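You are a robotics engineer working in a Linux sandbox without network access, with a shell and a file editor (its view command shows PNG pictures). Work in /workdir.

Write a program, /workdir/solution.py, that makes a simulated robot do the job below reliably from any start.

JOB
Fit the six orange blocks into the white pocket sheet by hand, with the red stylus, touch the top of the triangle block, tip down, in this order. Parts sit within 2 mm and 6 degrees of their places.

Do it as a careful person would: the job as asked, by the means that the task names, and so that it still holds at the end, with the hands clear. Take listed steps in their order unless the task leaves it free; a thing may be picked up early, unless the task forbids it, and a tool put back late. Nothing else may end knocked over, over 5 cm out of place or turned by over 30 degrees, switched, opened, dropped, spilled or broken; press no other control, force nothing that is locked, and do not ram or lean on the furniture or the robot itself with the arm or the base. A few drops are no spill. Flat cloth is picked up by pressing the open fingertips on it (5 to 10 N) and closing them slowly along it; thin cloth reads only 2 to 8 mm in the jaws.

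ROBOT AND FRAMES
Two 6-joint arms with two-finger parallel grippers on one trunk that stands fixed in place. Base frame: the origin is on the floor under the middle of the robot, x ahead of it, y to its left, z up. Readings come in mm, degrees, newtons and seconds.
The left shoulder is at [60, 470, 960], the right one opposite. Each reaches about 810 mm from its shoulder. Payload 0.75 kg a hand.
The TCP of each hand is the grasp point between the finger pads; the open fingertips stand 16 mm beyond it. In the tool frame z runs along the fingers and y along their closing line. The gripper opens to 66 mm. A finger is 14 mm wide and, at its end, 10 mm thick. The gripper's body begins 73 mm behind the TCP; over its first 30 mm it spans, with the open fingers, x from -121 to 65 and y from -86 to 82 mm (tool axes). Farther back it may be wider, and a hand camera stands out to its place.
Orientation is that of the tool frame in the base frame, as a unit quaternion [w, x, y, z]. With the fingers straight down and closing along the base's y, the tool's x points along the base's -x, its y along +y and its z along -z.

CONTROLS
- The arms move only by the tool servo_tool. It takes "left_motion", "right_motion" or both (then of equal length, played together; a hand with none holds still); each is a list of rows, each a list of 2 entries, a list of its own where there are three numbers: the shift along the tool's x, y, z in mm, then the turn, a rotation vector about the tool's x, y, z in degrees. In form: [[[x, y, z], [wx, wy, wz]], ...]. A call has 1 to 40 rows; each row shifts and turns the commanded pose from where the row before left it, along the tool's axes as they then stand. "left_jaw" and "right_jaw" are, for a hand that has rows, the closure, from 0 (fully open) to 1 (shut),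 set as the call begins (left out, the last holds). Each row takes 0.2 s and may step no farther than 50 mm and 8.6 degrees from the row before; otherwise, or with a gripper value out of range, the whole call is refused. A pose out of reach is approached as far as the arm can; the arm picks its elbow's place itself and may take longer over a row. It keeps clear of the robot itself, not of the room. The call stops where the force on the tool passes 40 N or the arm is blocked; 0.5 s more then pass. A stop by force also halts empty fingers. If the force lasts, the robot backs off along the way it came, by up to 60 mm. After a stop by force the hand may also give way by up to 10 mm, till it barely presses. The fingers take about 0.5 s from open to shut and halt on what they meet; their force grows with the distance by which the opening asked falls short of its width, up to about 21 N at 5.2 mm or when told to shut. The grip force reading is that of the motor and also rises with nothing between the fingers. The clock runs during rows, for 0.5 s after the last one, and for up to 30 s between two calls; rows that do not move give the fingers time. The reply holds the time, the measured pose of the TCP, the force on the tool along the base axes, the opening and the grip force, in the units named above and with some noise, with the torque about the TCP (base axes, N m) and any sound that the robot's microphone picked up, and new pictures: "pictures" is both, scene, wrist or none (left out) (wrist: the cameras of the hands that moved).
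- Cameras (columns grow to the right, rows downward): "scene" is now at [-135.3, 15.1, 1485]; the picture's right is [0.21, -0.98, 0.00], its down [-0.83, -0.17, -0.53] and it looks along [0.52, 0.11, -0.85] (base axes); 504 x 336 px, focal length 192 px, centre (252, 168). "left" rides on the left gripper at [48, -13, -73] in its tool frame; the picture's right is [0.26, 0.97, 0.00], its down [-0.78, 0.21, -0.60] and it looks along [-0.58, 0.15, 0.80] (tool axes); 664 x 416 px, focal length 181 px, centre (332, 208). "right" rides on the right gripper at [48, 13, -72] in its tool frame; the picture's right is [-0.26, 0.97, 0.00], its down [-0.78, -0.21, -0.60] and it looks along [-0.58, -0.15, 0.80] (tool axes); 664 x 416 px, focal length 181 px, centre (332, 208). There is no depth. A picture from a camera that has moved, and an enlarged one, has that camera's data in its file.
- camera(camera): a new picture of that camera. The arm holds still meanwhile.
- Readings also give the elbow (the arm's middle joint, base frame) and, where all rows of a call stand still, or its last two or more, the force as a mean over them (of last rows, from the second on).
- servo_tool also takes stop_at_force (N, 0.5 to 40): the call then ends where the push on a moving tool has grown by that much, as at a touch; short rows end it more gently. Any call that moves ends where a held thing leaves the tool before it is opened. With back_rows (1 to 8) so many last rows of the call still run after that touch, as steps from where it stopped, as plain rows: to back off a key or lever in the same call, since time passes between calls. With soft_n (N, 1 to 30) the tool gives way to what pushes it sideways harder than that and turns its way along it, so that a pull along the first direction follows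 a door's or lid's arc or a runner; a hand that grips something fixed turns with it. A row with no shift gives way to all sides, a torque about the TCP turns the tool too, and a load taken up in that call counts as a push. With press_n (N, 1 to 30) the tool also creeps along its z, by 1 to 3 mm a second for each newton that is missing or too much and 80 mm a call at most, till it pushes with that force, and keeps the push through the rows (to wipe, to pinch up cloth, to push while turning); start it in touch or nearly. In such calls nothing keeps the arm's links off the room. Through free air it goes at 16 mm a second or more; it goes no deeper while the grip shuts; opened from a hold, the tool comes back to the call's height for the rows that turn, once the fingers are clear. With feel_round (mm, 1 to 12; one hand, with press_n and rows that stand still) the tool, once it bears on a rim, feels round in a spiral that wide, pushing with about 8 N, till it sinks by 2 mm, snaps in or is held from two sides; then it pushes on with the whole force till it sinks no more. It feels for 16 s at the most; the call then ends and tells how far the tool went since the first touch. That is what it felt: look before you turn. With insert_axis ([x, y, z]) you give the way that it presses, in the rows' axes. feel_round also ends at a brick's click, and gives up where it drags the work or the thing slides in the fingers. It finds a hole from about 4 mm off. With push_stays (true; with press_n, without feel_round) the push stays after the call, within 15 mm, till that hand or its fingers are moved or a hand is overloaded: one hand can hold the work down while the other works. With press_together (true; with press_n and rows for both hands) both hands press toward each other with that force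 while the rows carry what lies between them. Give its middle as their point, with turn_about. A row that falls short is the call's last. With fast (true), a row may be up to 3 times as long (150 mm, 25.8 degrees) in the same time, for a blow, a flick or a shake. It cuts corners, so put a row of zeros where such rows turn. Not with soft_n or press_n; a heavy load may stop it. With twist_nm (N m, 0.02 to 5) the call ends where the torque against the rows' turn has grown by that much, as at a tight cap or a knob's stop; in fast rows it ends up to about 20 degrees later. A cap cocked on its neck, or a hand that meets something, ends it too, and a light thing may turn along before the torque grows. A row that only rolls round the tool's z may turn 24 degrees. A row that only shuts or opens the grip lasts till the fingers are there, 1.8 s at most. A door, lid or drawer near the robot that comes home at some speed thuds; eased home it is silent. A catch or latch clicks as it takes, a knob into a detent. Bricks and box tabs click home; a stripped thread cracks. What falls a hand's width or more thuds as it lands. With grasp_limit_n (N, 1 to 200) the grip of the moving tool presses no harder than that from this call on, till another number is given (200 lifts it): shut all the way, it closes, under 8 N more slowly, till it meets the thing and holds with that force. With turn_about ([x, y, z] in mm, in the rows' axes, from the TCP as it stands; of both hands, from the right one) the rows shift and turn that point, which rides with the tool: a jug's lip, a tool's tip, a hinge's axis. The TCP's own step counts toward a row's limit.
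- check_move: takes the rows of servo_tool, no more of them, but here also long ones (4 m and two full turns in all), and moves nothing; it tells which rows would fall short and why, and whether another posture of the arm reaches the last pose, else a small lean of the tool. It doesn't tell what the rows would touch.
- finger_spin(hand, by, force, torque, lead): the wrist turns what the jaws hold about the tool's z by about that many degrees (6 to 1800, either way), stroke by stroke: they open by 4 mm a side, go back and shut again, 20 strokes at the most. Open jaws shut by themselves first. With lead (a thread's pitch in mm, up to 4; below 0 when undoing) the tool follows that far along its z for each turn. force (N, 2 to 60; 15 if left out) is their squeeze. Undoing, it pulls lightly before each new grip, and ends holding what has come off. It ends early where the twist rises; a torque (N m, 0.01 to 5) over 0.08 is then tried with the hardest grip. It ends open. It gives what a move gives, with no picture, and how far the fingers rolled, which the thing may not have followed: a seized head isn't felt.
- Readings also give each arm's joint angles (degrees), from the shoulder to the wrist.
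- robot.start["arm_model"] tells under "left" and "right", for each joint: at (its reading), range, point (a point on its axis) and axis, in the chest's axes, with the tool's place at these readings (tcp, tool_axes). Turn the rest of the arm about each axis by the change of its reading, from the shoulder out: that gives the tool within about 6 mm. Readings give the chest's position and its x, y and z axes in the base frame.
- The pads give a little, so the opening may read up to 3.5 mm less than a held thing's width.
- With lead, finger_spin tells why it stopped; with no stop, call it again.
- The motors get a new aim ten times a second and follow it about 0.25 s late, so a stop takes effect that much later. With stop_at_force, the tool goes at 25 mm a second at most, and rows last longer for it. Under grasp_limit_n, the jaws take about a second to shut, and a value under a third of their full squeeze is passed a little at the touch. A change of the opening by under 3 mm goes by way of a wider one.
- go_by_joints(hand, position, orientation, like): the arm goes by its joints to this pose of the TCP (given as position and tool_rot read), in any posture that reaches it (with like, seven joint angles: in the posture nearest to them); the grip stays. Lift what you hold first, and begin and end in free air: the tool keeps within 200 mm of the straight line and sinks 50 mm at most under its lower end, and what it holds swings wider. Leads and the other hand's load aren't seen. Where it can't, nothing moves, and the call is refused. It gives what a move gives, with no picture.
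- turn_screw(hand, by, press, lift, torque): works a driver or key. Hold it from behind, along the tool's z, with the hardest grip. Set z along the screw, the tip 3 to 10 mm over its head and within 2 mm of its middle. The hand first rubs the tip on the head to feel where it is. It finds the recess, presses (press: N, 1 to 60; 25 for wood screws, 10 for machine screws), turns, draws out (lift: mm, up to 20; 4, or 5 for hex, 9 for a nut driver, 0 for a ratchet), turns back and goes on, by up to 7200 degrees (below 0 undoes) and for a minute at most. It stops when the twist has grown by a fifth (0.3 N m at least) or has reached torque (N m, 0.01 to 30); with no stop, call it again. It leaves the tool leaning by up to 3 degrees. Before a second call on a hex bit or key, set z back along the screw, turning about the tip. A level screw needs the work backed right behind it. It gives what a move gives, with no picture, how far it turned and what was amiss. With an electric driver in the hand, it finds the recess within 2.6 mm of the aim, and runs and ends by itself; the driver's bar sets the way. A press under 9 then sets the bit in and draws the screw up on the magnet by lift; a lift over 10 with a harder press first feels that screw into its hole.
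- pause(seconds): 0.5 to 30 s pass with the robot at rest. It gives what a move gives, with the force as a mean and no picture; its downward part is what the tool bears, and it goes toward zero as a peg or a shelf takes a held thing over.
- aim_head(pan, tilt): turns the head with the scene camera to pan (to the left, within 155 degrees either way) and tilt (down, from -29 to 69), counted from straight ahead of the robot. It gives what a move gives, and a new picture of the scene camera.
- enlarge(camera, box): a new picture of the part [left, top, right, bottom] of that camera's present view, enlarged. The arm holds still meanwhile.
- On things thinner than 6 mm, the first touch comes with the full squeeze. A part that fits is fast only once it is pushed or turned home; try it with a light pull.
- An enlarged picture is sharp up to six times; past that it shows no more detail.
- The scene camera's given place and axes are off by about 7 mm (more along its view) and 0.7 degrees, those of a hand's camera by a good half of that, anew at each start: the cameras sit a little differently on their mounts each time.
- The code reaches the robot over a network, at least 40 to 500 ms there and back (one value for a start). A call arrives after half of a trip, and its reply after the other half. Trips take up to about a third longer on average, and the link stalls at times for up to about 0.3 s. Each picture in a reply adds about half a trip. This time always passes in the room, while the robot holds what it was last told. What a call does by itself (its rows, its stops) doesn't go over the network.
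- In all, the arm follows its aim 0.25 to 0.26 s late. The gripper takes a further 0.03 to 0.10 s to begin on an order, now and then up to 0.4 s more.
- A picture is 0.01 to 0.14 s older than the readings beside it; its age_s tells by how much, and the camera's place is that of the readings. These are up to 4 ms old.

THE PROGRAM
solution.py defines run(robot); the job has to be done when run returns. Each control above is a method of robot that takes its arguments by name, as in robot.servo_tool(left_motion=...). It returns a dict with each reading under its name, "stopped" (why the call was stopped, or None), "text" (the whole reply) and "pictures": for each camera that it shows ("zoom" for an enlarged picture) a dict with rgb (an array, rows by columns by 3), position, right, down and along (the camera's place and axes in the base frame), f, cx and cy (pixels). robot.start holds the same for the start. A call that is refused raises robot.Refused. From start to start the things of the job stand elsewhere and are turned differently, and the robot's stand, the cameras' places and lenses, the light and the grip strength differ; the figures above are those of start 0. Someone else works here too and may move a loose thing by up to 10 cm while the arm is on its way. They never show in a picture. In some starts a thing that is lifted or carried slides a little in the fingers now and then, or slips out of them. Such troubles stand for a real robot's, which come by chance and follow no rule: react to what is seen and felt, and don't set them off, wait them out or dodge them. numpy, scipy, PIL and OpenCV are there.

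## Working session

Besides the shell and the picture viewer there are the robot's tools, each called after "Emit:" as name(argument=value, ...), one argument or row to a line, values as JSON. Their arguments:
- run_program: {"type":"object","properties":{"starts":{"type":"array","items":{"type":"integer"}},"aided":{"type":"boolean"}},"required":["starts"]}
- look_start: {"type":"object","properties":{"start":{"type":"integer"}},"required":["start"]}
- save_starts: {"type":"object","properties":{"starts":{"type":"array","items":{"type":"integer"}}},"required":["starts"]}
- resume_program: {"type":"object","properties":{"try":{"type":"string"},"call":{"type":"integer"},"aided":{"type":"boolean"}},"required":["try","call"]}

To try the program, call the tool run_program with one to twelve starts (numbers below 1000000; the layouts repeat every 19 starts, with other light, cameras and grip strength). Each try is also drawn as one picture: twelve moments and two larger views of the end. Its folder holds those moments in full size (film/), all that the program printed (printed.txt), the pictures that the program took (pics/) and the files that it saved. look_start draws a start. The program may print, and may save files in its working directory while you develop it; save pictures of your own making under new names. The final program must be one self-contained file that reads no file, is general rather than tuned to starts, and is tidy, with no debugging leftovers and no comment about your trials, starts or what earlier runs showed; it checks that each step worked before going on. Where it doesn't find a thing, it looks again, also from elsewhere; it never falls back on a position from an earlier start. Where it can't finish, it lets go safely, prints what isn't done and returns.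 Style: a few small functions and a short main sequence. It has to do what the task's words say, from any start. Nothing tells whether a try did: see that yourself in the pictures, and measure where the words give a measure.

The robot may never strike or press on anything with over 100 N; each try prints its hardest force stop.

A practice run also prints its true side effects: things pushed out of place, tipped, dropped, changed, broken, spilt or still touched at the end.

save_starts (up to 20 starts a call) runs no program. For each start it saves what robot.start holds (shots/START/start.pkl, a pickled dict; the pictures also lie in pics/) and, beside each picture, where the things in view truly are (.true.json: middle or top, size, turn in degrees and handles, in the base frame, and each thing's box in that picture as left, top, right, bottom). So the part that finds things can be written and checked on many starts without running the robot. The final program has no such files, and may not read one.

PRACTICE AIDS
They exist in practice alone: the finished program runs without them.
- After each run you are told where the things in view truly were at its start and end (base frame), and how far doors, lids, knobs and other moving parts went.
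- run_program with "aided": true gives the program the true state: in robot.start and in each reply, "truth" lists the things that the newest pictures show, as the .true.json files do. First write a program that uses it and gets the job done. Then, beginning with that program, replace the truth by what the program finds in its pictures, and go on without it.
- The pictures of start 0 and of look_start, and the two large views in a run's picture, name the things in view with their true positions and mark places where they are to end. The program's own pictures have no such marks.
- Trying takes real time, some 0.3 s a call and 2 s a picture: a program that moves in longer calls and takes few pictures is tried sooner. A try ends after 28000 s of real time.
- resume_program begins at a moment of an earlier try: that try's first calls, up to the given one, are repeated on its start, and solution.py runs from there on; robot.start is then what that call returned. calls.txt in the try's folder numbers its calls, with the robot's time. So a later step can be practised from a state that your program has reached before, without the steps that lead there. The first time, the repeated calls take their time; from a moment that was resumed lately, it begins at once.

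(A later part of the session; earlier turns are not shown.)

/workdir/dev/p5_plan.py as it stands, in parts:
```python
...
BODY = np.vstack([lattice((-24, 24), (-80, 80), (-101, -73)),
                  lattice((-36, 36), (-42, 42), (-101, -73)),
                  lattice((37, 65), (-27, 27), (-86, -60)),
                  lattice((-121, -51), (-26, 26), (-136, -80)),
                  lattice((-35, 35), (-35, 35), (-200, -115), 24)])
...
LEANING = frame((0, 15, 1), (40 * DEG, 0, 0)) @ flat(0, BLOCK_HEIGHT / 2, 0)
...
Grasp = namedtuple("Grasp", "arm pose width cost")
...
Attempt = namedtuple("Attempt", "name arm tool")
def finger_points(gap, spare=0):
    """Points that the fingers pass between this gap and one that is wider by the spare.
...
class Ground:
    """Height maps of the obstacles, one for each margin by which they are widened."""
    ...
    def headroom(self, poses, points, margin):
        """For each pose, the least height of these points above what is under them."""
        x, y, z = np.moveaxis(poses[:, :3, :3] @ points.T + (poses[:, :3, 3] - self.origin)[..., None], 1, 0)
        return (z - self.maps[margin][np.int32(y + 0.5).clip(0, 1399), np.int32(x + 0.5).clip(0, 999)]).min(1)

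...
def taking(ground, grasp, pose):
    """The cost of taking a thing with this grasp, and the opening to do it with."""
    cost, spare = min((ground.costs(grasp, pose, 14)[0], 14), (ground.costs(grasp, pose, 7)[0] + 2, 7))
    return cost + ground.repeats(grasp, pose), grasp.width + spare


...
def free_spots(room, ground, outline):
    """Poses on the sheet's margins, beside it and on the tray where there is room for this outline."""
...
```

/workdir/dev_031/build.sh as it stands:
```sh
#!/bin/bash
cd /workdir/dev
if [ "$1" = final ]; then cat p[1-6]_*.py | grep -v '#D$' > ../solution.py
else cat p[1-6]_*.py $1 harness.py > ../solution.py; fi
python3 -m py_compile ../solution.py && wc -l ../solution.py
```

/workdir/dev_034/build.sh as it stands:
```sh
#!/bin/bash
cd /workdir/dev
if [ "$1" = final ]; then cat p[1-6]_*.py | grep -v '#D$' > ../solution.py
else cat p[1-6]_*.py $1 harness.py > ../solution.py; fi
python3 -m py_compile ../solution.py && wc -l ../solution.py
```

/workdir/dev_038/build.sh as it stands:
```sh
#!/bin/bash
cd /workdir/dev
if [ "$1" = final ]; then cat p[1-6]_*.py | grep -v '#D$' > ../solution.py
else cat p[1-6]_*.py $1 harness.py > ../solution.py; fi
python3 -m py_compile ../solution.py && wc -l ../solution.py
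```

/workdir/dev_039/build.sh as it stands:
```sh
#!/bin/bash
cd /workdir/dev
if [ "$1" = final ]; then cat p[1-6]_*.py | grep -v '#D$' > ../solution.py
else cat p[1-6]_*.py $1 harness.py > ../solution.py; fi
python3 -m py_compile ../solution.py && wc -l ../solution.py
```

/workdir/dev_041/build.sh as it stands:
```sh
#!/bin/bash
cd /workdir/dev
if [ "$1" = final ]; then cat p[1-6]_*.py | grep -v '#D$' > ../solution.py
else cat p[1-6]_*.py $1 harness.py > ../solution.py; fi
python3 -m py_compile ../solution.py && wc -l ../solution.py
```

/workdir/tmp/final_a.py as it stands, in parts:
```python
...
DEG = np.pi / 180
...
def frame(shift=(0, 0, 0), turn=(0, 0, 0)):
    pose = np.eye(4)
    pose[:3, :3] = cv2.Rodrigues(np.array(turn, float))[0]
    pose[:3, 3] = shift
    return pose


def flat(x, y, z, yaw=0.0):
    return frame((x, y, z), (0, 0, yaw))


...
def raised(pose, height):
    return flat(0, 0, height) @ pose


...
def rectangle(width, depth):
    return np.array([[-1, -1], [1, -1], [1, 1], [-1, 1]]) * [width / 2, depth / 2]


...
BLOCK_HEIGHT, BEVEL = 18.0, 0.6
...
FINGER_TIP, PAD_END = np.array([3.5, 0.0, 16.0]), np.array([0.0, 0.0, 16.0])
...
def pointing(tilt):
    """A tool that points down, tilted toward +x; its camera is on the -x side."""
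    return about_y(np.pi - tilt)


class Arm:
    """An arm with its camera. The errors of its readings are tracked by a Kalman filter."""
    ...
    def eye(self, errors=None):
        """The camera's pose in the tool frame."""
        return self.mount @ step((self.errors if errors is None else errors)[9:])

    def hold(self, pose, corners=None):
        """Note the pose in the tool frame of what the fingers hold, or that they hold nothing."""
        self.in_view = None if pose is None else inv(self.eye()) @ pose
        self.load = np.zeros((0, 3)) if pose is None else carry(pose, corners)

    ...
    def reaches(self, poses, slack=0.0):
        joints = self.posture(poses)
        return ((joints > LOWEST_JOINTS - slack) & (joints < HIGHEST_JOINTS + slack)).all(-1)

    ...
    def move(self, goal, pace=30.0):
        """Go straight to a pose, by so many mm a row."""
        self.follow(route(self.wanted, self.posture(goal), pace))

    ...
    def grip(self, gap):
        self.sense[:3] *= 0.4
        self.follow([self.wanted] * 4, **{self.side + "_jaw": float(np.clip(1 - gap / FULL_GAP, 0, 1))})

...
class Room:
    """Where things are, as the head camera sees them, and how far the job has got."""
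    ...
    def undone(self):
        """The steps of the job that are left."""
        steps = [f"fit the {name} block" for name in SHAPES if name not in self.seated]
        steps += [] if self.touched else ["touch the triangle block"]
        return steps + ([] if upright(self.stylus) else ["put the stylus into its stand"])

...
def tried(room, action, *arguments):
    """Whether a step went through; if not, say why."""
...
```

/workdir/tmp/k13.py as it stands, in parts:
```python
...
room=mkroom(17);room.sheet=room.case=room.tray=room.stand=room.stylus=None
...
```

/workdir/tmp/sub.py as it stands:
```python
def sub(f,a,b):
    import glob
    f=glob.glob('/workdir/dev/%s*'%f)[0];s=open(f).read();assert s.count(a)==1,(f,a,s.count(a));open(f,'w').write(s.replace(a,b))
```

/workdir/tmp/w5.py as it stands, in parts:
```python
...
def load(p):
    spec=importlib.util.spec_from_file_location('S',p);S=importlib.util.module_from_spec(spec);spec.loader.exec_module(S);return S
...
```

```bash
cd /workdir; cat tmp/k14.py; echo ------; cat tmp/k16.py; echo -----; cat dev/t_tip.py; echo ----; cat dev/p3_arm.py
```

```text
exec(open('k13.py').read().split("try:print(plan")[0].replace("S.log=print","S.log=lambda *a:None").replace("S.match=mm",""))
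room.arms[0].errors=np.r_[np.array([0.5,-0.36,0.15,-3.06,-2.82,-1.49])*DEG,-7.92,9.56,-6.62,3.74,-1.45,-2.36,0,0,0]
room.arms[1].errors=np.r_[np.array([-0.1,0.36,-0.11,-0.05,0.51,-0.19])*DEG,1.71,4.4,-2.94,2.62,4.27,-3.26,0,0,0]
for a in room.arms:a.shoulder=np.array([60,470 if a.side=='left' else -470,a.shoulder[2]]) if 0 else a.shoulder
print([(t.grasp.arm.side,round(np.arccos(-t.grasp.pose[2,2])/DEG),round(t.cost,1)) for t in topplings(room,'semicircle')])
g=Ground(room,'semicircle');sp=free_spots(room,g,rectangle(48,60));print(len(sp),np.unique(sp[:,:3,3].round(),axis=0).tolist())
for n in ('393_scene',):pass
------
from t2 import *
rng=np.random.default_rng(int(sys.argv[1]));res=[]
for it in range(int(sys.argv[2])):
    s=int(rng.integers(19));room=mkroom(s);name=list(SHAPES)[rng.integers(6)]
    for a in room.arms:a.errors=ERRORS_AT_FIRST*rng.normal(0,.6,15)
    start=room.loose[name][:2,3]
    for n in SHAPES:
        if n!=name and rng.random()<.6:room.seated.add(n);del room.loose[n]
    del room.loose[name]
    g=Ground(room);b=room.pocket(name)[:2,3]
    p=(b if rng.random()<.6 else start+(b-start)*rng.random())+rng.normal(0,20,2)
    side=SHAPES[name].sides[rng.integers(len(SHAPES[name].sides))];c=tipped_corners(name,side)
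    pose=flat(*p,room.support(np.r_[p,760]),rng.uniform(0,7))
    if g.headroom(pose[None],c,.5)[0]<-.5 or not room.within_reach(pose[:3,3]):continue
    room.loose[name]=pose;room.tipped[name]=c
    o=list(topplings(room,name));t=cheapest(o);res.append(t is not None)
    if t is None:print(s,name,side,(p-room.sheet[:2,3]).round(),'yaw %.0f'%(heading(pose)/DEG),'takes',len(o))
print(sum(res),'of',len(res))
-----

SEED = 1
# practice only: stand each block on a side once, to try the recovery
_next, _done, _rng = next_step, set(), np.random.default_rng(SEED)
def _stand_up(room, name):
    ground, options = Ground(room, name), []
    spots = free_spots(room, ground, rectangle(60, 60))
    spots = spots[spots[:, 2, 3] < room.table + 5]
    for grasp in block_grasps(name, room.arms, [(-24, 0, 0), (-16, 0, 0), (-8, 0, 0)]):
        cost, opening = taking(ground, grasp, room.loose[name])
        if cost == np.inf or not len(spots): continue
        y = grasp.pose[:3, 1]
        for end in (62, 56):
            turn = frame(turn=-(end * DEG - np.arcsin(grasp.pose[2, 0] * -1)) * y)
            turn = raised(turn, 2 - carry(turn, block_corners(name))[:, 2].min())
            rest, target = easiest(ground, grasp, spots @ turn)
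            if lean(turn) > 68 * DEG: options.append(Transfer(cost + rest + _rng.uniform(0, 8) - lean(turn) / DEG / 2, name, grasp, opening, target, True))
    t = cheapest(options)
    if t is None: return False
    arm = t.grasp.arm
    log("STAND UP", name, arm.side, lean(t.target) / DEG)
    room.attempts.append(Attempt(name, arm, np.eye(4)))
    def go():
        take_block(room, t); set_down(room, arm, name, t.target)
        arm.grip(t.grasp.width + 16); arm.hold(None); arm.move(arm.tool() @ flat(0, 0, -45), 5)
    tried(room, go); tried(room, let_go, arm, t.grasp); room.loose[name] = t.target; park(room, arm)
    return True
def next_step(room):
    if not room.tipped:
        for name in room.loose:
            if name not in _done and _stand_up(room, name):
                _done.add(name); return
    _next(room)
def run(robot):
    room = Room(robot, [Arm(robot, side) for side in ("left", "right")])
    try:
        get_ready(room); look_round(room)
        while len(room.seated) < 6 and len(room.attempts) < 26 and (len(_done) < 6 or room.tipped or not room.all_seen()):
            next_step(room); look_round(room)
    except Trouble as t: print("Stopped:", t)
----


# ---------------------------------------------------------------- the arms
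# Joints: shoulder turn, upper arm's lean, elbow's bend, forearm roll, wrist bend, wrist roll.

UPPER_ARM, FOREARM, HAND = 305.9, 300.0, 199.7
LOWEST_JOINTS = np.array([-120, -60, 17, -120, 10, -165]) * DEG
HIGHEST_JOINTS = np.array([120, 80, 160, 120, 104, 165]) * DEG
FULL_GAP = 66.0
# Deviations of the errors in an arm's readings: joints, shoulder, and the camera's mount.
ERRORS_AT_FIRST = np.r_[np.array([2, 1.5, 1.5, 4, 3, 4]) * DEG, [12] * 3, [4] * 3, [0.4 * DEG] * 3]
ERRORS_PER_MOVE = np.r_[[0.2 * DEG] * 6, [1.2] * 3, [0] * 6]


def tool_pose(joints):
    """The tool's pose from the shoulder."""
    turn, upper, elbow, roll, bend, spin = joints
    return (flat(0, 0, 0, turn) @ about_y(upper) @ frame((0, 0, UPPER_ARM), (0, elbow, 0))
            @ flat(0, 0, FOREARM, roll) @ about_y(bend) @ flat(0, 0, HAND, spin))


def joints_for(poses):
    """The joints for poses from the shoulder; out of reach, the nearest with a bent elbow."""
    x, y, z = (poses[..., :3, 3] - HAND * poses[..., :3, 2]).T
    cosine = (x * x + y * y + z * z - UPPER_ARM ** 2 - FOREARM ** 2) / (2 * UPPER_ARM * FOREARM)
    turn, elbow = np.arctan2(y, x), np.arccos(np.clip(cosine, -1, np.cos(12 * DEG)))
    upper = (np.arctan2(np.hypot(x, y), z)
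             - np.arctan2(FOREARM * np.sin(elbow), UPPER_ARM + FOREARM * np.cos(elbow)))
    forearm = Rotation.from_euler("ZY", np.transpose([turn, upper + elbow]))
    rest = (forearm.inv().as_matrix() @ poses[..., :3, :3]).T
    return np.transpose([turn, upper, elbow, np.arctan2(rest[2, 1], rest[2, 0]),
                         np.arccos(rest[2, 2].clip(-1, 1)), np.arctan2(rest[1, 2], -rest[0, 2])])


def between(first, last, share):
    """Joints on the straight way between two postures; the wrist roll keeps inside its range."""
    start, end = tool_pose(first), tool_pose(last)
    axis = start[:3, 2] + share * (end[:3, 2] - start[:3, 2])
    pose = frame(start[:3, 3] + share * (end[:3, 3] - start[:3, 3]))
    pose[:3, 2] = axis / norm(axis)
    return np.r_[joints_for(pose)[:5], first[5] + share * (last[5] - first[5])]


def route(first, last, pace):
    """Joints for the rows between two postures, each row at most so many mm and 6 degrees."""
    poses = [tool_pose(between(first, last, share)) for share in np.linspace(0, 1, 11)]
    steps = np.array([twist(inv(a) @ b) for a, b in zip(poses, poses[1:])])
    count = 10 * max(norm(steps[:, :3], axis=1).max() / pace, norm(steps[:, 3:], axis=1).max() / (6 * DEG))
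    return [between(first, last, share) for share in np.linspace(0, 1, int(count) + 2)[1:]]


def lead(joints, sense):
    """How far the motors must aim beyond these joints, turning in the given senses (-1 to 1)."""
    reach = UPPER_ARM * np.sin(joints[1]) + FOREARM * np.sin(joints[1] + joints[2])
    sag = np.array([0, 0.33 - 0.0034 * reach, -0.42, 0, 0, 0])
    friction = np.array([0.25, 0.0017 * reach, 0.5, 0.17, 0.17, 0.27])
    return (sag + friction * sense) * DEG


def rows_between(first, last):
    """Rows of servo_tool from one aim to another, split where one would be too long."""
    six = twist(inv(tool_pose(first)) @ tool_pose(last))
    if norm(six[:3]) < 45 and norm(six[3:]) < 8 * DEG:
        return [[six[:3].tolist(), (six[3:] / DEG).tolist()]]
    return rows_between(first, (first + last) / 2) + rows_between((first + last) / 2, last)


def pointing(tilt):
    """A tool that points down, tilted toward +x; its camera is on the -x side."""
    return about_y(np.pi - tilt)


class Arm:
    """An arm with its camera. The errors of its readings are tracked by a Kalman filter."""

    def __init__(self, robot, side):
        self.robot, self.side = robot, side
        start = robot.start
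        self.shoulder = np.add(start["chest position"], start["arm_model"][side]["point"][1])
        self.errors = np.zeros(15)
        self.cov = np.diag(ERRORS_AT_FIRST ** 2)
        self.note(start)
        self.mount = inv(frame(self.shoulder) @ tool_pose(self.joints)) @ View(start["pictures"][side]).pose
        self.wanted = self.aim = self.sense = self.bias = self.origin = None
        self.hold(None)

    def note(self, reply):
        turn = Rotation.from_quat(np.roll(reply[self.side + "_tool_rot"], -1)).as_rotvec()
        self.joints = joints_for(frame(reply[self.side + "_position"] - self.shoulder, turn))
        self.gap, self.angles = reply[self.side + "_finger_gap"], list(reply[self.side + "_joint angles"])

    def tool(self, joints=None, errors=None):
        joints = self.joints if joints is None else joints
        errors = self.errors if errors is None else errors
        return frame(self.shoulder + errors[6:9]) @ tool_pose(joints + errors[:6])

    def eye(self, errors=None):
        """The camera's pose in the tool frame."""
        return self.mount @ step((self.errors if errors is None else errors)[9:])

    def hold(self, pose, corners=None):
        """Note the pose in the tool frame of what the fingers hold, or that they hold nothing."""
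        self.in_view = None if pose is None else inv(self.eye()) @ pose
        self.load = np.zeros((0, 3)) if pose is None else carry(pose, corners)

    def held(self):
        return self.eye() @ self.in_view

    def posture(self, poses):
        return joints_for(frame(-self.shoulder - self.errors[6:9]) @ poses) - self.errors[:6]

    def reaches(self, poses, slack=0.0):
        joints = self.posture(poses)
        return ((joints > LOWEST_JOINTS - slack) & (joints < HIGHEST_JOINTS + slack)).all(-1)

    def anchor(self):
        """Make the commanded pose known: the rows that follow only say how it changes."""
        pose = frame(self.shoulder) @ tool_pose(self.joints + lead(self.joints, 0))
        self.wanted, self.aim = self.joints, self.joints + lead(self.joints, 0)
        self.sense, self.bias = np.zeros(6), np.zeros(6)
        self.note(self.robot.go_by_joints(
            hand=self.side, position=pose[:3, 3].tolist(), like=self.angles,
            orientation=np.roll(Rotation.from_matrix(pose[:3, :3]).as_quat(), 1).tolist()))

    def follow(self, way, **options):
        """Lead the joints through a series of postures, making up for their sag and friction."""
        rows, before = [], self.joints
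        for joints in way:
            self.sense = (self.sense + (joints - self.wanted) / (0.02 * DEG)).clip(-1, 1)
            aim = joints + lead(joints, self.sense) + self.bias
            rows += rows_between(self.aim, aim)
            self.wanted, self.aim = joints, aim
        for first in range(0, len(rows), 40):
            reply = self.robot.servo_tool(**{self.side + "_motion": rows[first:first + 40]}, **options)
            self.note(reply)
            if reply["stopped"]:
                break
        moved = min(1.0, abs(self.joints - before).max() / (20 * DEG))
        self.bias *= 1 - moved
        self.cov += (0.05 + moved) * np.diag(ERRORS_PER_MOVE ** 2)
        if reply["stopped"] or abs(self.wanted - self.joints).max() > 5 * DEG:
            log("LAG", (self.wanted - self.joints) / DEG, self.joints / DEG)  #D
            self.anchor()
            raise Trouble(f"the {self.side} arm fell short: {reply['stopped'] or 'out of reach'}")

    def move(self, goal, pace=30.0):
        """Go straight to a pose, by so many mm a row."""
        self.follow(route(self.wanted, self.posture(goal), pace))

    def approach(self, goal):
        """Come down to a pose with each joint turning as it will on the way further down.
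        Friction then holds the joints back alike each time, so the rest can be learnt."""
        above, there = self.posture(raised(goal, 5)), self.posture(goal)
        back = above - 0.4 * DEG * np.where(there < above - 0.02 * DEG, -1, 1)
        way = [*route(self.wanted, (back + above) / 2, 20), back, above, *route(above, there, 2.5)]
        self.follow([*way, there, there])
        self.bias = (self.bias + 0.7 * (there - self.joints)).clip(-1.5 * DEG, 1.5 * DEG)

    def miss(self, goal):
        """How far the fingertips are from their place: sideways (with the turn), and in height."""
        tips = PAD_END + at_height(rectangle(30, 30), 0)
        off = carry(self.tool(), tips) - carry(goal, tips)
        return norm(off[:, :2], axis=1).max(), abs(off[:, 2].mean())

    def settle(self, goal, within):
        """Approach a pose a few times, till the fingertips rest within so many mm of their place."""
        if not self.reaches(goal, 2 * DEG):
            raise Trouble(f"the {self.side} arm does not reach there")
        for extra in (0, 0, 0.2, 0.4, 0.6):
            self.approach(goal)
            sideways, height = self.miss(goal)
            log("   settle %.2f %.2f" % (sideways, height), (self.posture(goal) - self.joints) / DEG)  #D
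            if sideways < within + extra and height < within + extra + 0.5:
                return
        if max(sideways, height) > within + 5:
            self.anchor()
            raise Trouble(f"the {self.side} arm does not get to its place")

    def sink(self, goal):
        """Go slowly to a pose just below, and come to rest."""
        there = self.posture(goal)
        self.follow([*route(self.wanted, there, 3.5), there, there])

    def grip(self, gap):
        self.sense[:3] *= 0.4
        self.follow([self.wanted] * 4, **{self.side + "_jaw": float(np.clip(1 - gap / FULL_GAP, 0, 1))})

    def look(self, points=None):
        """A picture from the hand, enlarged round the given points, with the fingers masked."""
        if points is None:
            picture = self.robot.camera(camera=self.side)["pictures"][self.side]
        else:
            picture = enlarged(self.robot, self.side, self.tool() @ self.eye(), points)
        view = View(picture)
        self.joints = joints_for(frame(-self.shoulder) @ view.pose @ inv(self.mount))
        view.pose = self.tool() @ self.eye()
        for side in (-1, 1):
            view.hide(self.tool(), finger_corners(self.gap, side), 1 * DEG)
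        return view

    def calibrate(self, view, model, seen_with, starts, enough):
        """Fit a thing whose pose in the camera depends on the errors, and learn them from it."""
        expected = seen_with(self.errors)
        slopes = np.transpose([twist(inv(expected) @ seen_with(self.errors + 1e-4 * unit)) * 1e4
                               for unit in np.eye(15)])
        cov = slopes @ self.cov @ slopes.T + spread(0.02, 0.02, 0.02, 0.01, 0.01, 0.01)
        fits = [fit(view, view.light, model, expected, cov, start, 7) for start in starts]
        result = best_of(fits)
        before = self.tool()  #D
        if result.share >= enough:
            gain = self.cov @ slopes.T @ inv(cov)
            self.errors += gain @ twist(inv(expected) @ result.seen)
            self.cov -= gain @ (cov - result.cov) @ gain.T
        log("  calib %s share %.2f" % (self.side, result.share), np.array([r.share for r in fits]), self.tool()[:3, 3] - before[:3, 3], twist(self.tool() @ inv(before))[3:] / DEG)  #D
        draw(view, model, result.seen, "cal")  #D
        return result.share >= enough
```

```bash
cd /workdir; cat dev/p4_survey.py; cat dev/p1_geometry.py
```

```text
# ---------------------------------------------------------------- the room

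def close_views(camera, spots):
    """Pair each spot with an enlarged picture that shows it."""
    views = []
    for middle, radius in spots:
        points = ball(middle, radius + 12)
        shown = [view for view in views if view.shows(view.pixels(inv(view.pose), points)).all()]
        if not shown:
            nearby = [ball(other, size + 15) for other, size in spots if norm(other - middle) < 150]
            views.append(camera.look(np.vstack(nearby)))
        yield (shown or views[-1:])[0], middle, radius


class Room:
    """Where things are, as the head camera sees them, and how far the job has got."""

    def __init__(self, robot, arms):
        self.robot, self.arms = robot, arms
        self.sheet = self.case = self.tray = self.stand = self.stylus = None
        self.head, self.mount = np.eye(4), np.eye(4)
        self.loose, self.tipped, self.seated, self.strays = {}, {}, set(), []
        self.touched, self.attempts = False, []

    @property
    def table(self):
        return self.sheet[2, 3] - SHEET_HEIGHT

    def support(self, point):
        """The height of what a thing would lie on at this point."""
        for pose, outline, height in ((self.sheet, SHEET, SHEET_HEIGHT), (self.tray, TRAY, TRAY_FLOOR)):
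            if pose is not None and outside(outline, carry(inv(pose), [point]))[0] < 0:
                return self.table + height
        return self.table

    def pocket(self, name):
        """The pose of a block that sits in its pocket."""
        return raised(self.sheet @ SHAPES[name].pocket, -POCKET_DEPTH)

    def blocks(self):
        return {**self.loose, **{name: self.pocket(name) for name in self.seated}}

    def corners(self, name):
        return stylus_corners() if name == "stylus" else self.tipped.get(name, block_corners(name))

    def missing(self):
        return [name for name in SHAPES if name not in self.blocks()]

    def vacant(self, point):
        return all(norm((point - pose[:3, 3])[:2]) > 18 for pose in self.blocks().values())

    def all_seen(self):
        return not self.missing() and self.stylus is not None

    def undone(self):
        """The steps of the job that are left."""
        steps = [f"fit the {name} block" for name in SHAPES if name not in self.seated]
        steps += [] if self.touched else ["touch the triangle block"]
        return steps + ([] if upright(self.stylus) else ["put the stylus into its stand"])

    def within_reach(self, point):
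        """Whether this point is near an arm, on the open part of the table."""
        return (point[0] > 100 and min(norm((point - arm.shoulder)[:2]) for arm in self.arms) < 800
                and all(outside(outline, carry(inv(self.case), [point]))[0] > -5 for outline, _ in KEEP_OUT))

    def overview(self, pan, tilt):
        view = View(self.robot.aim_head(pan=pan, tilt=tilt)["pictures"]["scene"])
        self.head, view.pose = view.pose, view.pose @ self.mount
        return view

    def look(self, points):
        """A picture from the head, enlarged round the given points."""
        view = View(enlarged(self.robot, "scene", self.head @ self.mount, points))
        view.pose = view.pose @ self.mount
        return view

    def sheet_guesses(self, whole):
        if self.sheet is not None:
            yield self.sheet
        height = USUAL_TABLE_HEIGHT + SHEET_HEIGHT if self.sheet is None else self.sheet[2, 3]
        guesses = [inv(whole.pose) @ flat(420, 0, height, yaw * DEG) for yaw in range(0, 360, 6)]
        for _, seen in scan(whole, relief(whole, 4), sheet_sketch, guesses, 450, 3.5)[:4]:
            yield whole.pose @ seen

    def sheet_views(self):
        """A whole and an enlarged picture that show the sheet, and its pose in the camera."""
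        for pan, tilt in ((0, 55), (20, 50), (-20, 60)):
            whole = self.overview(pan, tilt)
            for guess in self.sheet_guesses(whole):
                view = self.look(carry(guess, at_height(grown(SHEET, 25), 0)))
                view.hide_colour(view.orange)
                guesses = [inv(view.pose) @ guess @ flat(0, 0, 0, yaw * DEG) for yaw in range(-4, 5, 2)]
                start = scan(view, relief(view, 12), sheet_sketch, guesses, 20, 1.5)[0][1]
                cov = spread(30, 30, 30, 3, 3, 5) if self.sheet is None else spread(9, 9, 0.01, 0.01, 0.01, 5)
                result = fit(view, view.light, sheet_model, start, cov, reach=6)
                log("sheet share %.2f" % result.share)  #D
                view.hidden[:] = 0
                if result.share > 0.6:
                    return whole, view, result.seen
        raise Trouble("the pocket sheet is not in view")

    def find_sheet(self):
        """Find the sheet and the blocks in it. That it lies level corrects the camera's axes."""
        whole, view, seen = self.sheet_views()
        if self.sheet is None:
            error = np.cross((view.pose @ seen)[:3, 2], [0, 0, 1])
            self.mount = frame(turn=view.pose[:3, :3].T @ error)
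            view.pose, whole.pose = view.pose @ self.mount, whole.pose @ self.mount
            self.case = levelled(view.pose @ seen)
        self.sheet = levelled(view.pose @ seen)
        self.seated = {name for name in SHAPES if self.sits(view, name)}
        return whole

    def sits(self, view, name):
        """Whether this block has the outline that it has when it sits flat in its pocket."""
        seen = inv(view.pose) @ self.pocket(name)
        model = solid(block_corners(name, POCKET_DEPTH - CHAMFER - POCKET_PLAY))
        _, pixels, across, _ = shown_edges(view, model, seen)
        scale = view.lens[0, 0] / seen[2, 3]
        offset, found = nearest_edges(view.orange, pixels, across, np.ceil(4 * scale))
        if found.sum() < max(15, 0.65 * len(found)):
            return False
        dent, bulge = np.percentile(offset[found] / scale, [10, 96])
        log("  sits? %s found %.2f dent %.2f bulge %.2f" % (name, found.mean(), dent, bulge))  #D
        return dent > -1.8 and bulge < 1.3

    def find_tray(self, whole):
        guesses = [inv(whole.pose) @ flat(420, 0, self.table, yaw * DEG) for yaw in range(0, 180, 4)]
        contrast, seen = scan(whole, relief(whole, 4), tray_model, guesses, 400, 3.5)[0]
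        result = fit(whole, whole.light, tray_model, seen, spread(9, 9, 0.01, 0.01, 0.01, 5), reach=2)
        self.tray = whole.pose @ result.seen if contrast > 0.95 else None
        log("  tray %.2f" % contrast, (whole.pose @ result.seen)[:3, 3])  #D

    def hide_blocks(self, view):
        for name, pose in self.blocks().items():
            view.hide(pose, self.corners(name), 5 / norm((pose - view.pose)[:3, 3]))

    def unknown_orange(self, view):
        """Middles and radii of the orange patches in reach that may be missing blocks."""
        self.hide_blocks(view)
        patches = blobs(view, cv2.blur(view.orange * (view.hidden == 0), (3, 3)), self.table + 12)
        return [(middle, radius) for middle, radius in patches
                if self.missing() and 8 < radius < 130 and self.within_reach(middle) and self.vacant(middle)]

    def match_block(self, view, middle, radius, name):
        """The share and pose of a block at this spot, and its corners if it has fallen on a side."""
        self.hide_blocks(view)
        guesses = [flat(*middle[:2], self.support(middle), yaw * DEG) for yaw in range(0, 360, 8)]
        span, distinct = max(8, radius - 12), -(-len(guesses) // SHAPES[name].folds)
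        best = *match(view, view.orange, block_corners(name), guesses[:distinct], span), None
        if best[0] < 0.9 and any(attempt.name == name for attempt in self.attempts):
            for corners in (tipped_corners(name, side) for side in SHAPES[name].sides):
                share, pose = match(view, view.orange, corners, guesses, span)
                best = max(best, (share - 0.1, pose, corners), key=lambda found: found[0])
        return best

    def find_blocks(self, camera, whole):
        """Look for the missing blocks; a second round tells apart those that lie close together."""
        for _ in range(2):
            matches = [(*self.match_block(*spot, name), name)
                       for spot in close_views(camera, self.unknown_orange(whole)) for name in self.missing()]
            for share, pose, tipped, name in sorted(matches, key=lambda found: -found[0]):
                if share > 0.55 and name in self.missing() and self.vacant(pose[:3, 3]):
                    self.loose[name] = levelled(pose)
                    if tipped is not None:
                        self.tipped[name] = tipped
                    log("  %s %.2f" % (name, share), pose[:3, 3], "yaw %.1f lean %.1f" % (heading(pose) / DEG, lean(pose) / DEG), "TIPPED" * (tipped is not None), "next", max([m[0] for m in matches if m[3] != name and norm((m[1] - pose)[:2, 3]) < 18], default=0).__round__(2))  #D

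    def match_lying(self, view, middle, radius):
        """The share and pose of a stylus that lies on this line of sight, either way round."""
        low = view.on_plane(view.pixels(inv(view.pose), [middle]), self.table + 10)[0]
        guesses = [flat(*low[:2], self.support(low), yaw * DEG) for yaw in range(0, 360, 6)]
        _, base = match(view, view.red, carry(LYING, stylus_corners()), guesses, radius)
        ground, found = Ground(self, tallest=35), []
        for pose in (base @ LYING, base @ flat(0, 0, 0, np.pi) @ LYING):
            for span in (8, 4):
                share, pose = search(view, view.red, solid(stylus_corners()), ground.resting(pose), span)
            log("  lying %.2f" % share, pose[:3, 3], pose[:3, 2])  #D
            found.append((share, ground.resting(pose)))
        return max(found, key=lambda result: result[0])

    def find_stylus(self, camera, whole):
        """Look for the stylus where its stand was seen, and at all that is red."""
        spots = [] if self.stand is None else [(raised(self.stand, 67)[:3, 3], 45)]
        spots += [(middle, max(radius, 45)) for middle, radius in blobs(whole, whole.red, self.table + 75)
                  if self.within_reach(middle) and radius > 12]
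        best = 0.45
        for view, middle, radius in close_views(camera, spots):
            guess = flat(*middle[:2], self.table + STAND_FLOOR)
            found = [match(view, view.red, stylus_corners(True), [guess], radius)]
            if found[0][0] < 0.85 and self.stand is not None:
                found.append(self.match_lying(view, middle, radius))
            share, pose = max(found, key=lambda result: result[0])
            log("  stylus %.2f" % share, pose[:3, 3], pose[:3, 2])  #D
            draw(view, solid(stylus_corners(upright(pose))), inv(view.pose) @ pose, "sty")  #D
            if share > best and self.within_reach(carry(pose, [0, 0, STYLUS_LENGTH / 2])):
                best, self.stylus = share, pose
            if best > 0.7 and upright(self.stylus):
                break
        if upright(self.stylus):
            self.stand = self.stylus = levelled(self.stylus)

    def find_things(self, camera, whole):
        self.find_blocks(camera, whole)
        if self.stylus is None:
            self.find_stylus(camera, whole)

    def survey(self):
        """Find everything anew with the head camera."""
        whole = self.find_sheet()
        self.touched &= len(self.seated) == len(SHAPES)
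        self.loose, self.tipped, self.stylus = {}, {}, None
        self.find_tray(whole)
        self.find_things(self, whole)
        self.strays = self.unknown_orange(whole)
        if self.strays: log("  strays", self.strays)  #D
        log("survey: sheet", self.sheet[:3, 3], "%.2f" % (heading(self.sheet) / DEG), "seated", sorted(self.seated), "loose", sorted(self.loose))  #D
"""Fit six blocks into the pocket sheet, then touch the triangle block with the stylus.

Lengths are in mm and angles in radians. A pose is a 4 x 4 matrix. Things are found by
fitting their outlines to the pictures; the sheet also serves to calibrate each arm.
"""
import itertools
from collections import namedtuple

import cv2
import numpy as np
from numpy.linalg import inv, norm
from scipy.ndimage import gaussian_filter1d, map_coordinates
from scipy.spatial.transform import Rotation

DEG = np.pi / 180


class Trouble(Exception):
    """A step did not work."""


# ---------------------------------------------------------------- geometry

def frame(shift=(0, 0, 0), turn=(0, 0, 0)):
    pose = np.eye(4)
    pose[:3, :3] = cv2.Rodrigues(np.array(turn, float))[0]
    pose[:3, 3] = shift
    return pose


def flat(x, y, z, yaw=0.0):
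    return frame((x, y, z), (0, 0, yaw))


def about_y(angle):
    return frame(turn=(0, angle, 0))


def step(six):
    return frame(six[:3], six[3:])


def twist(pose):
    return np.r_[pose[:3, 3], Rotation.from_matrix(pose[:3, :3]).as_rotvec()]


def carry(pose, points):
    return np.asarray(points, float) @ pose[:3, :3].T + pose[:3, 3]


def raised(pose, height):
    return flat(0, 0, height) @ pose


def heading(pose):
    return np.arctan2(pose[1, 0], pose[0, 0])


def lean(pose):
    return np.arccos(min(1.0, pose[2, 2]))


def upright(pose):
    return pose is not None and lean(pose) < 10 * DEG


def levelled(pose):
    return flat(*pose[:3, 3], heading(pose))


def spread(x, y, z, roll, pitch, yaw):
    """Covariance of a pose, from its deviations in mm and degrees."""
    return np.diag(np.square([x, y, z, roll * DEG, pitch * DEG, yaw * DEG]))


def arc(radius, count, first=0.0, last=None):
    angles = np.linspace(first, last or first + 2 * np.pi, count, endpoint=bool(last))
    return radius * np.c_[np.cos(angles), np.sin(angles)]


def rectangle(width, depth):
    return np.array([[-1, -1], [1, -1], [1, 1], [-1, 1]]) * [width / 2, depth / 2]


def ball(centre, radius):
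    return centre + radius * np.vstack([np.eye(3), -np.eye(3)])


def lattice(xs, ys, zs, pitch=14):
    axes = [np.linspace(a, b, int(np.ceil((b - a) / pitch)) + 1) for a, b in (xs, ys, zs)]
    return np.stack(np.meshgrid(*axes), -1).reshape(-1, 3)


def at_height(outline, z):
    return np.c_[outline, np.full(len(outline), float(z))]


def normals(outline):
    sides = np.roll(outline, -1, 0) - outline
    return sides[:, ::-1] * [1, -1] / norm(sides, axis=1)[:, None]


def grown(outline, by):
    after = normals(outline)
    before = np.roll(after, 1, 0)
    return outline + by * (after + before) / (1 + (after * before).sum(1))[:, None]


def outside(outline, points):
    """How far points lie outside a convex outline (below 0 inside)."""
    out = normals(outline)
    return (points[:, :2] @ out.T - (outline * out).sum(1)).max(1)


def joined(parts):
    return tuple(np.vstack(part) for part in zip(*parts))


def along(starts, ends, pitch):
    """Evenly spaced points on segments, with the segments' directions."""
    lengths = norm(ends - starts, axis=1)
    counts = np.round(lengths / pitch).astype(int)
    index = np.repeat(np.arange(len(counts)), counts)
    share = (np.arange(len(index)) - (np.cumsum(counts) - counts)[index] + 0.5) / counts[index]
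    sides = (ends - starts)[index]
    return starts[index] + share[:, None] * sides, sides / lengths[index, None]


def around(ring, pitch):
    return along(ring, np.roll(ring, -1, 0), pitch)


# ---------------------------------------------------------------- the things

# A block: its outline, its pocket in the sheet, its symmetry, the lines (in degrees) to grip it along
# (those that meet a flat side, and less firm ones between corners), and the sides that it can stand on.
Shape = namedtuple("Shape", "outline pocket folds firm_grips corner_grips sides")
SHAPES = {
    "square": Shape(rectangle(34, 34), flat(-70, -36, 0, -33 * DEG), 4, (0, 90), (), (270,)),
    "diamond": Shape(arc(1, 4) * [25, 15.5], flat(-70, 36, 0, 52 * DEG), 2, (58.2, 121.8), (0,), (58.2,)),
    "trapezoid": Shape(np.array([[-22, -12.5], [22, -12.5], [12, 12.5], [-12, 12.5]]),
                       flat(0, -36, 0, 28 * DEG), 1, (21.8, 90, 158.2), (), (21.8, 90, 270)),
    "semicircle": Shape(arc(22, 17, 0, np.pi) - [0, 9.5],
                        flat(70, 36, 0, -38 * DEG), 1, (90,), (11, 169), (90, 270)),
    "pentagon": Shape(arc(21, 5, np.pi / 2), flat(70, -36, 0, 92 * DEG), 5, range(18, 180, 36), (), (270,)),
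    "triangle": Shape(arc(23.5, 3, np.pi / 2), flat(0, 36, 0, 24 * DEG), 3, (30, 90, 150), (), (270,)),
}
BLOCK_HEIGHT, BEVEL = 18.0, 0.6
SHEET, SHEET_WHITE, SHEET_HEIGHT = rectangle(220, 210), rectangle(211.8, 201.8), 12.0
MARKERS = [rectangle(25.8, 25.8) + corner for corner in rectangle(176, 168)]
POCKET_DEPTH, POCKET_PLAY, CHAMFER = 6.0, 0.5, 1.05
TRAY, TRAY_FLOOR, TRAY_RIM = rectangle(200, 150), 4.0, 9.0
TRAY_SIDES = [rectangle(200, 8) + [0, 71 * side] for side in (-1, 1)]
TRAY_SIDES += [rectangle(8, 150) + [96 * side, 0] for side in (-1, 1)]
# The stylus and its stand both have their origin at the stylus's tip.
STYLUS_WIDTH, STYLUS_LENGTH = 12.5, 100.0
STAND_RADIUS, STAND_FLOOR, TUBE_RADIUS, BORE_RADIUS, TUBE_HEIGHT = 24.0, 8.0, 12.1, 7.5, 37.0
# The stylus as it lies, in a level frame on the ground below its middle.
LYING = frame((-STYLUS_LENGTH / 2, 0, STYLUS_WIDTH / 2), (0, np.pi / 2, 0))
# The case behind the sheet, the knobs on it and the gear beside it: outline and height.
KEEP_OUT = [(rectangle(700, 500) + [-20, 407], 95), (rectangle(700, 400) + [-20, 420], 125),
            (rectangle(700, 400) + [670, 370], 40)]
# The plate that the arms stand on: outline and top, in the base frame.
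ROBOT_PLATE, ROBOT_PLATE_TOP = rectangle(358, 1400), 833.0
USUAL_TABLE_HEIGHT = 750.0
# In the tool frame: the middle of the fingertips as they are seen, and of the pads' ends, which grip.
FINGER_TIP, PAD_END = np.array([3.5, 0.0, 16.0]), np.array([0.0, 0.0, 16.0])


def block_corners(name, sunk=0.0):
    """Corners of the part of a block that stands above the given height."""
    outline = SHAPES[name].outline
    inner = grown(outline, -BEVEL)
    return np.vstack([at_height(inner, sunk), at_height(outline, sunk + BEVEL),
                      at_height(outline, BLOCK_HEIGHT - BEVEL), at_height(inner, BLOCK_HEIGHT)])


def tipped_corners(name, side):
    """Corners of a block that stands on the side facing so many degrees round, its faces along x."""
    stance = frame(turn=(np.pi / 2, 0, 0)) @ flat(0, 0, -BLOCK_HEIGHT / 2, (270 - side) * DEG)
    corners = carry(stance, block_corners(name))
    return corners - [0, 0, corners[:, 2].min()]


def rings(*radii_and_heights):
    return np.vstack([at_height(arc(radius, 24), z) for radius, z in radii_and_heights])


def stylus_corners(standing=False):
    """Corners of the red part of the stylus; in the stand, of the part that shows."""
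    radius = STYLUS_WIDTH / 2
    lower = [(radius, TUBE_HEIGHT - 2)] if standing else [(3.2, 6.5), (radius, 17)]
    return rings(*lower, (radius, STYLUS_LENGTH - 1), (radius - 1, STYLUS_LENGTH))


def finger_corners(gap, side):
    """Corners of a wedge-shaped finger, in the tool frame."""
    corners = [(-1.5, 0, 16), (8.5, 0, 16), (-1.5, 2.2, 16), (8.5, 2.2, 16), (-22, 5, -39), (30, 5, -39),
               (-22, 27, -39), (21, 27, -39), (27, 28, -47), (24, 28, -56),
               (-16, 5, -69), (20, 5, -69), (-16, 30, -69), (16, 30, -69)]
    return np.add(corners, [0, gap / 2, 0]) * [1, side, 1]
```

```bash
cd /workdir/tmp; cat k13.py; cat sub.py; cat t2.py
```

```text
from t2 import *
import glob
S.log=print
R='/workdir/runs/042_start93/pics/'
def pic(n):
    d=json.load(open(R+n+'.json'));d['rgb']=cv2.imread(R+n+'.png')[...,::-1];return d
room=mkroom(17);room.sheet=room.case=room.tray=room.stand=room.stylus=None
class Rb:
    start=room.robot.start;q=[]
    def aim_head(s,**k):return {'pictures':{'scene':pic(s.q.pop(0))}}
    def enlarge(s,**k):return {'pictures':{'zoom':pic(s.q.pop(0))}}
rb=room.robot=Rb();rb.start['pictures']['scene']=pic('000_scene')
room.attempts.append(Attempt('semicircle',room.arms[0],np.eye(4)))
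rb.q=['365_scene','366_zoom','367_zoom','368_zoom'];room.survey()
m=S.match
def mm(*a):
    r=m(*a);print('   match',len(a[2]),a[2][:,2].max().round(),'%.2f'%r[0],r[1][:3,3].round(1),'%.0f'%(heading(r[1])/DEG));return r
S.match=mm
rb.q=['393_scene','394_zoom','395_zoom','396_zoom'];room.survey()
print(room.tipped.keys(),room.loose)
try:print(plan(room))
except Trouble as t:print(t)
def sub(f,a,b):
    import glob
    f=glob.glob('/workdir/dev/%s*'%f)[0];s=open(f).read();assert s.count(a)==1,(f,a,s.count(a));open(f,'w').write(s.replace(a,b))
import pickle,time,json,sys
sys.path.insert(0,'/workdir');import solution as S;from solution import *
S.log=lambda *a:None
def anchor(self):self.wanted=self.aim=self.joints
Arm.anchor=anchor
def truth(s):
    T={}
    for c in ['scene','left','right']:
        for t in json.load(open(f'/workdir/shots/{s}/pics/000_{c}.true.json'))['things']:T[t['name']]=t
    return T
def mkroom(s):
    class Rb:
        start=pickle.load(open(f'/workdir/shots/{s}/start.pkl','rb'))
    T=truth(s);rb=Rb();arms=[Arm(rb,h) for h in('left','right')];room=Room(rb,arms)
    room.case=room.sheet=flat(*T['pocket sheet']['centre'][:2],762,-np.pi/2)
    t=T.get('block tray',dict(centre=[307,-82],yaw=-88));room.tray=flat(*t['centre'][:2],750,t['yaw']*DEG)
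    room.stylus=room.stand=flat(*T.get('red stylus',T.get('stylus stand'))['centre'][:2],758)
    room.loose={n:flat(*T[n+' block']['centre'][:2],T[n+' block']['foot_top_z'][0],T[n+' block']['yaw']*DEG) for n in SHAPES}
    return room
def play(room):
    out=[]
    for it in range(16):
        try:p=plan(room)
        except Trouble:out.append('STUCK '+' '.join(room.loose));break
        out.append('%s:%s%d%s(%.0f)'%(p.name[:3],p.grasp.arm.side[0],round(np.arccos(-p.grasp.pose[2,2])/DEG),'>' if p.relayed else '',p.cost))
        room.attempts.append(Attempt(p.name,p.grasp.arm,room.loose.get(p.name,room.stylus)@p.grasp.pose))
        if p.name=='stylus':
            if not p.relayed:break
            room.stylus=p.target
        elif p.relayed:room.loose[p.name]=p.target
        else:room.seated.add(p.name);del room.loose[p.name]
    return out
if __name__=='__main__':
  for s in map(int,sys.argv[1:]):
    room=mkroom(s);t0=time.time();mn=min(p[0,3] for p in room.loose.values())
    print(s,'sx %d min %d'%(room.sheet[0,3],mn),' '.join(play(room)),'%.0fs'%(time.time()-t0),flush=True)
```

```bash
cd /workdir; dev/build.sh; cd tmp; cat > k17.py <<'E'
exec(open('k14.py').read())
name='semicircle'
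print(room.loose[name].round(2), room.sheet.round(2))
ground, corners = Ground(room, name), room.corners(name)
top = corners[corners[:, 2] > corners[:, 2].max() - 1].mean(0)
spots = free_spots(room, ground, rectangle(48, 60))
for arm, flip, tilt in itertools.product(room.arms, (0, np.pi), range(-16, 49, 4)):
    pose = flat(*top - [0, 0, 7], flip) @ pointing(tilt * DEG) @ frame(-PAD_END)
    grasp = Grasp(arm, pose, BLOCK_HEIGHT, (tilt / 16) ** 2)
    cost, opening = taking(ground, grasp, room.loose[name])
    if cost<np.inf:
        tools=spots@LEANING@grasp.pose
        fine=arm.reaches(tools)&arm.reaches(raised(tools,25))
        f=ground.headroom(tools,finger_points(18,10),.5);b=ground.headroom(tools,BODY,8)
        print(arm.side,flip,tilt,round(cost,1),'reach',fine.sum(),'of',len(fine),'finger max',f[fine].max(initial=-99).round(1),'body max',b[fine].max(initial=-99).round(1), 'both', ((f>=.7)&(b>=8)&fine).sum())
E
python3 k17.py
```

```text
1546 ../solution.py
dict_keys(['semicircle']) {'semicircle': array([[  0.83,  -0.56,   0.  , 525.9 ],
       [  0.56,   0.83,   0.  ,  88.82],
       [  0.  ,   0.  ,   1.  , 756.7 ],
       [  0.  ,   0.  ,   0.  ,   1.  ]])}
[('left', 24, np.float64(inf)), ('left', 32, np.float64(inf)), ('left', 40, np.float64(inf)), ('right', 40, np.float64(inf))]
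98 [[476.0, 323.0, 745.0], [480.0, -59.0, 749.0], [481.0, -91.0, 749.0], [482.0, -123.0, 749.0], [536.0, 324.0, 745.0], [585.0, 114.0, 757.0]]
[[  0.83  -0.56   0.   525.9 ]
 [  0.56   0.83   0.    88.82]
 [  0.     0.     1.   756.7 ]
 [  0.     0.     0.     1.  ]] [[  0.01   1.     0.   506.92]
 [ -1.     0.01   0.   148.37]
 [  0.     0.     1.   757.29]
 [  0.     0.     0.     1.  ]]
left 0 24 5.7 reach 24 of 98 finger max 0.4 body max 25.4 both 0
left 0 28 5.8 reach 22 of 98 finger max 0.1 body max 22.1 both 0
left 0 32 6.2 reach 19 of 98 finger max -0.3 body max 18.7 both 0
left 0 36 7.0 reach 21 of 98 finger max -0.6 body max 14.9 both 0
left 0 40 8.1 reach 19 of 98 finger max -0.9 body max 11.0 both 0
right 0 40 7.9 reach 12 of 98 finger max -0.9 body max 11.0 both 0
right 0 44 7.8 reach 9 of 98 finger max -1.2 body max 6.8 both 0
right 0 48 9.4 reach 9 of 98 finger max -1.4 body max 2.5 both 0
```

```bash
cd /workdir; cat dev/harness.py; ls runs/042_start93 shots | head -60; sed -n '385,400p' runs/042_start93/calls.txt | cut -c1-200; cat runs/042_start93/printed.txt
```

```text
# development only: logging, recording and drawing
import pickle as _pk, time as _time, os as _os
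np.set_printoptions(precision=2, suppress=True, linewidth=200)
_calls = []
DRAW = False
def log(*a):
    if DRAW: print("[%d]" % len(_calls), *a)
    else:
        with open("log.txt", "a") as f: print("[%d]" % len(_calls), *a, file=f)
def draw(view, model, seen, tag):
    if not DRAW: return
    _pk.dump((len(_calls), seen, view.pose, view.hidden), open("/workdir/tmp/draw/%03d_%s.pkl" % (len(_calls), tag), "wb"))
    im = np.uint8(np.clip(np.exp(view.light / 130) - 60, 0, 255))
    im = np.dstack([im, im, np.uint8(np.clip(im - view.orange * .5 - view.red, 0, 255))])
    im[view.hidden > 0, 0] = np.maximum(im[view.hidden > 0, 0], 90)
    im = cv2.resize(im, None, fx=2, fy=2, interpolation=cv2.INTER_CUBIC)
    for u in view.pixels(seen, model(seen)[0]).clip(-999, 9999): cv2.circle(im, tuple(np.int32((u * 2 + .5) * 8)), 10, (0, 255, 0), -1, cv2.LINE_AA, 3)
    cv2.imwrite("/workdir/tmp/draw/%03d_%s.png" % (len(_calls), tag), im)
class _Recorder:
    def __init__(s, robot):
        s._r = robot; s.start = robot.start; s.Refused = robot.Refused; s.truth = None
        if s.start["time_s"] > 1 and not getattr(robot, "replay", False) is True:
            base = _pk.load(open("/workdir/runs/017_start2/calls.pkl", "rb"))[0]
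            s.start = {"arm_model": base["arm_model"], **s.start, **robot.pause(seconds=0.5)}
            s.start["pictures"] = {c: robot.camera(camera=c)["pictures"][c] for c in ("scene", "left", "right")}
        global _start; _start = s.start
    def __getattr__(s, name):
        def call(**k):
            r = getattr(s._r, name)(**k)
            if r.get("truth"): s.truth = r["truth"]
            rec = dict(r); rec["pictures"] = {c: {**p, "rgb": cv2.imencode(".png", p["rgb"])[1]} for c, p in r.get("pictures", {}).items()}
            _calls.append((name, k, rec))
            if r.get("stopped"): log("STOPPED", r["stopped"])
            return r
        return call
_run = run
def run(robot):
    t = _time.time()
    try: _run(_Recorder(robot))
    finally:
        print("real time %.0f s, calls %d, pictures %d" % (_time.time() - t, len(_calls), sum(len(c[2]["pictures"]) for c in _calls)))
        if not getattr(robot, "replay", False) is True: _pk.dump((_start, _calls), open("calls.pkl", "wb"))
runs/042_start93:
calls.txt
film
film.png
pics
printed.txt
solution.py

shots:
0
1
10
11
12
13
14
15
16
17
18
2
3
4
5
6
7
8
9
Trouble: the semicircle is not in the fingers
Trouble: the left arm fell short: stopped in row 7 (left hand): the held thing left the tool; the commanded pose is now the measured one
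Trouble: nothing that is left can be seen and reached
Not done: fit the semicircle block, touch the triangle block
```

Emit:
save_starts(
  starts=[93],
)

```text
shots/93: start.pkl, pics/000_scene.true.json, pics/000_right.true.json, pics/000_left.true.json
```

```bash
cd /workdir; wc -l runs/042_start93/calls.txt; tail -25 runs/042_start93/calls.txt | cut -c1-200; ls runs/042_start93/pics | tail -20; ls -la runs/017_start2/calls.pkl
```

```text
357 runs/042_start93/calls.txt
333 535.5 s enlarge
334 537.7 s servo_tool
335 537.8 s enlarge
336 540.0 s servo_tool
337 541.8 s servo_tool
338 543.1 s servo_tool
339 543.2 s enlarge
340 544.7 s servo_tool
341 547.7 s servo_tool
342 547.7 s enlarge
343 548.0 s enlarge
344 550.3 s servo_tool
345 550.3 s enlarge
346 550.6 s enlarge
347 552.9 s servo_tool
348 555.0 s servo_tool
349 555.8 s go_by_joints
350 557.6 s servo_tool
351 559.0 s servo_tool
352 563.0 s servo_tool
353 563.8 s go_by_joints
354 564.8 s aim_head
355 564.9 s enlarge
356 565.4 s enlarge
357 566.0 s enlarge
373_zoom.json
373_zoom.png
377_zoom.json
377_zoom.png
381_zoom.json
381_zoom.png
382_zoom.json
382_zoom.png
384_zoom.json
384_zoom.png
385_zoom.json
385_zoom.png
393_scene.json
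393_scene.png
394_zoom.json
394_zoom.png
395_zoom.json
395_zoom.png
396_zoom.json
396_zoom.pngls: cannot access 'runs/017_start2/calls.pkl': No such file or directory
```

```bash
cd /workdir/tmp; python3 - <<'E'
from sub import sub
sub('p5','LEANING = frame((0, 15, 1), (40 * DEG, 0, 0))','LEANING = frame((0, 15, 3), (40 * DEG, 0, 0))')
sub('p6','''    arm.grip(BLOCK_HEIGHT + 10)
    arm.hold(None)
    arm.move(frame(target''','''    arm.grip(BLOCK_HEIGHT + 5)
    arm.hold(None)
    arm.move(frame(target''')
sub('harness','_pk.load(open("/workdir/runs/017_start2/calls.pkl", "rb"))[0]','_pk.load(open("/workdir/shots/93/start.pkl", "rb"))')
E
cat > ../dev/t_res.py <<'E'

# practice only: go on from a moment at which the semicircle has been tried
def run(robot):
    room = Room(robot, [Arm(robot, side) for side in ("left", "right")])
    room.attempts.append(Attempt("semicircle", room.arms[0], np.eye(4)))
    tried(room, do_job, room)
    print("Not done: " + ", ".join(room.undone()) if room.undone() else "Done.")
E
cd ..; dev/build.sh t_res.py; cd tmp; python3 k14.py | tail -2
```

```text
1553 ../solution.py
[('left', 24, np.float64(8.3)), ('left', 32, np.float64(10.6)), ('left', 40, np.float64(15.1)), ('right', 40, np.float64(18.5))]
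98 [[476.0, 323.0, 745.0], [480.0, -59.0, 749.0], [481.0, -91.0, 749.0], [482.0, -123.0, 749.0], [536.0, 324.0, 745.0], [585.0, 114.0, 757.0]]
```

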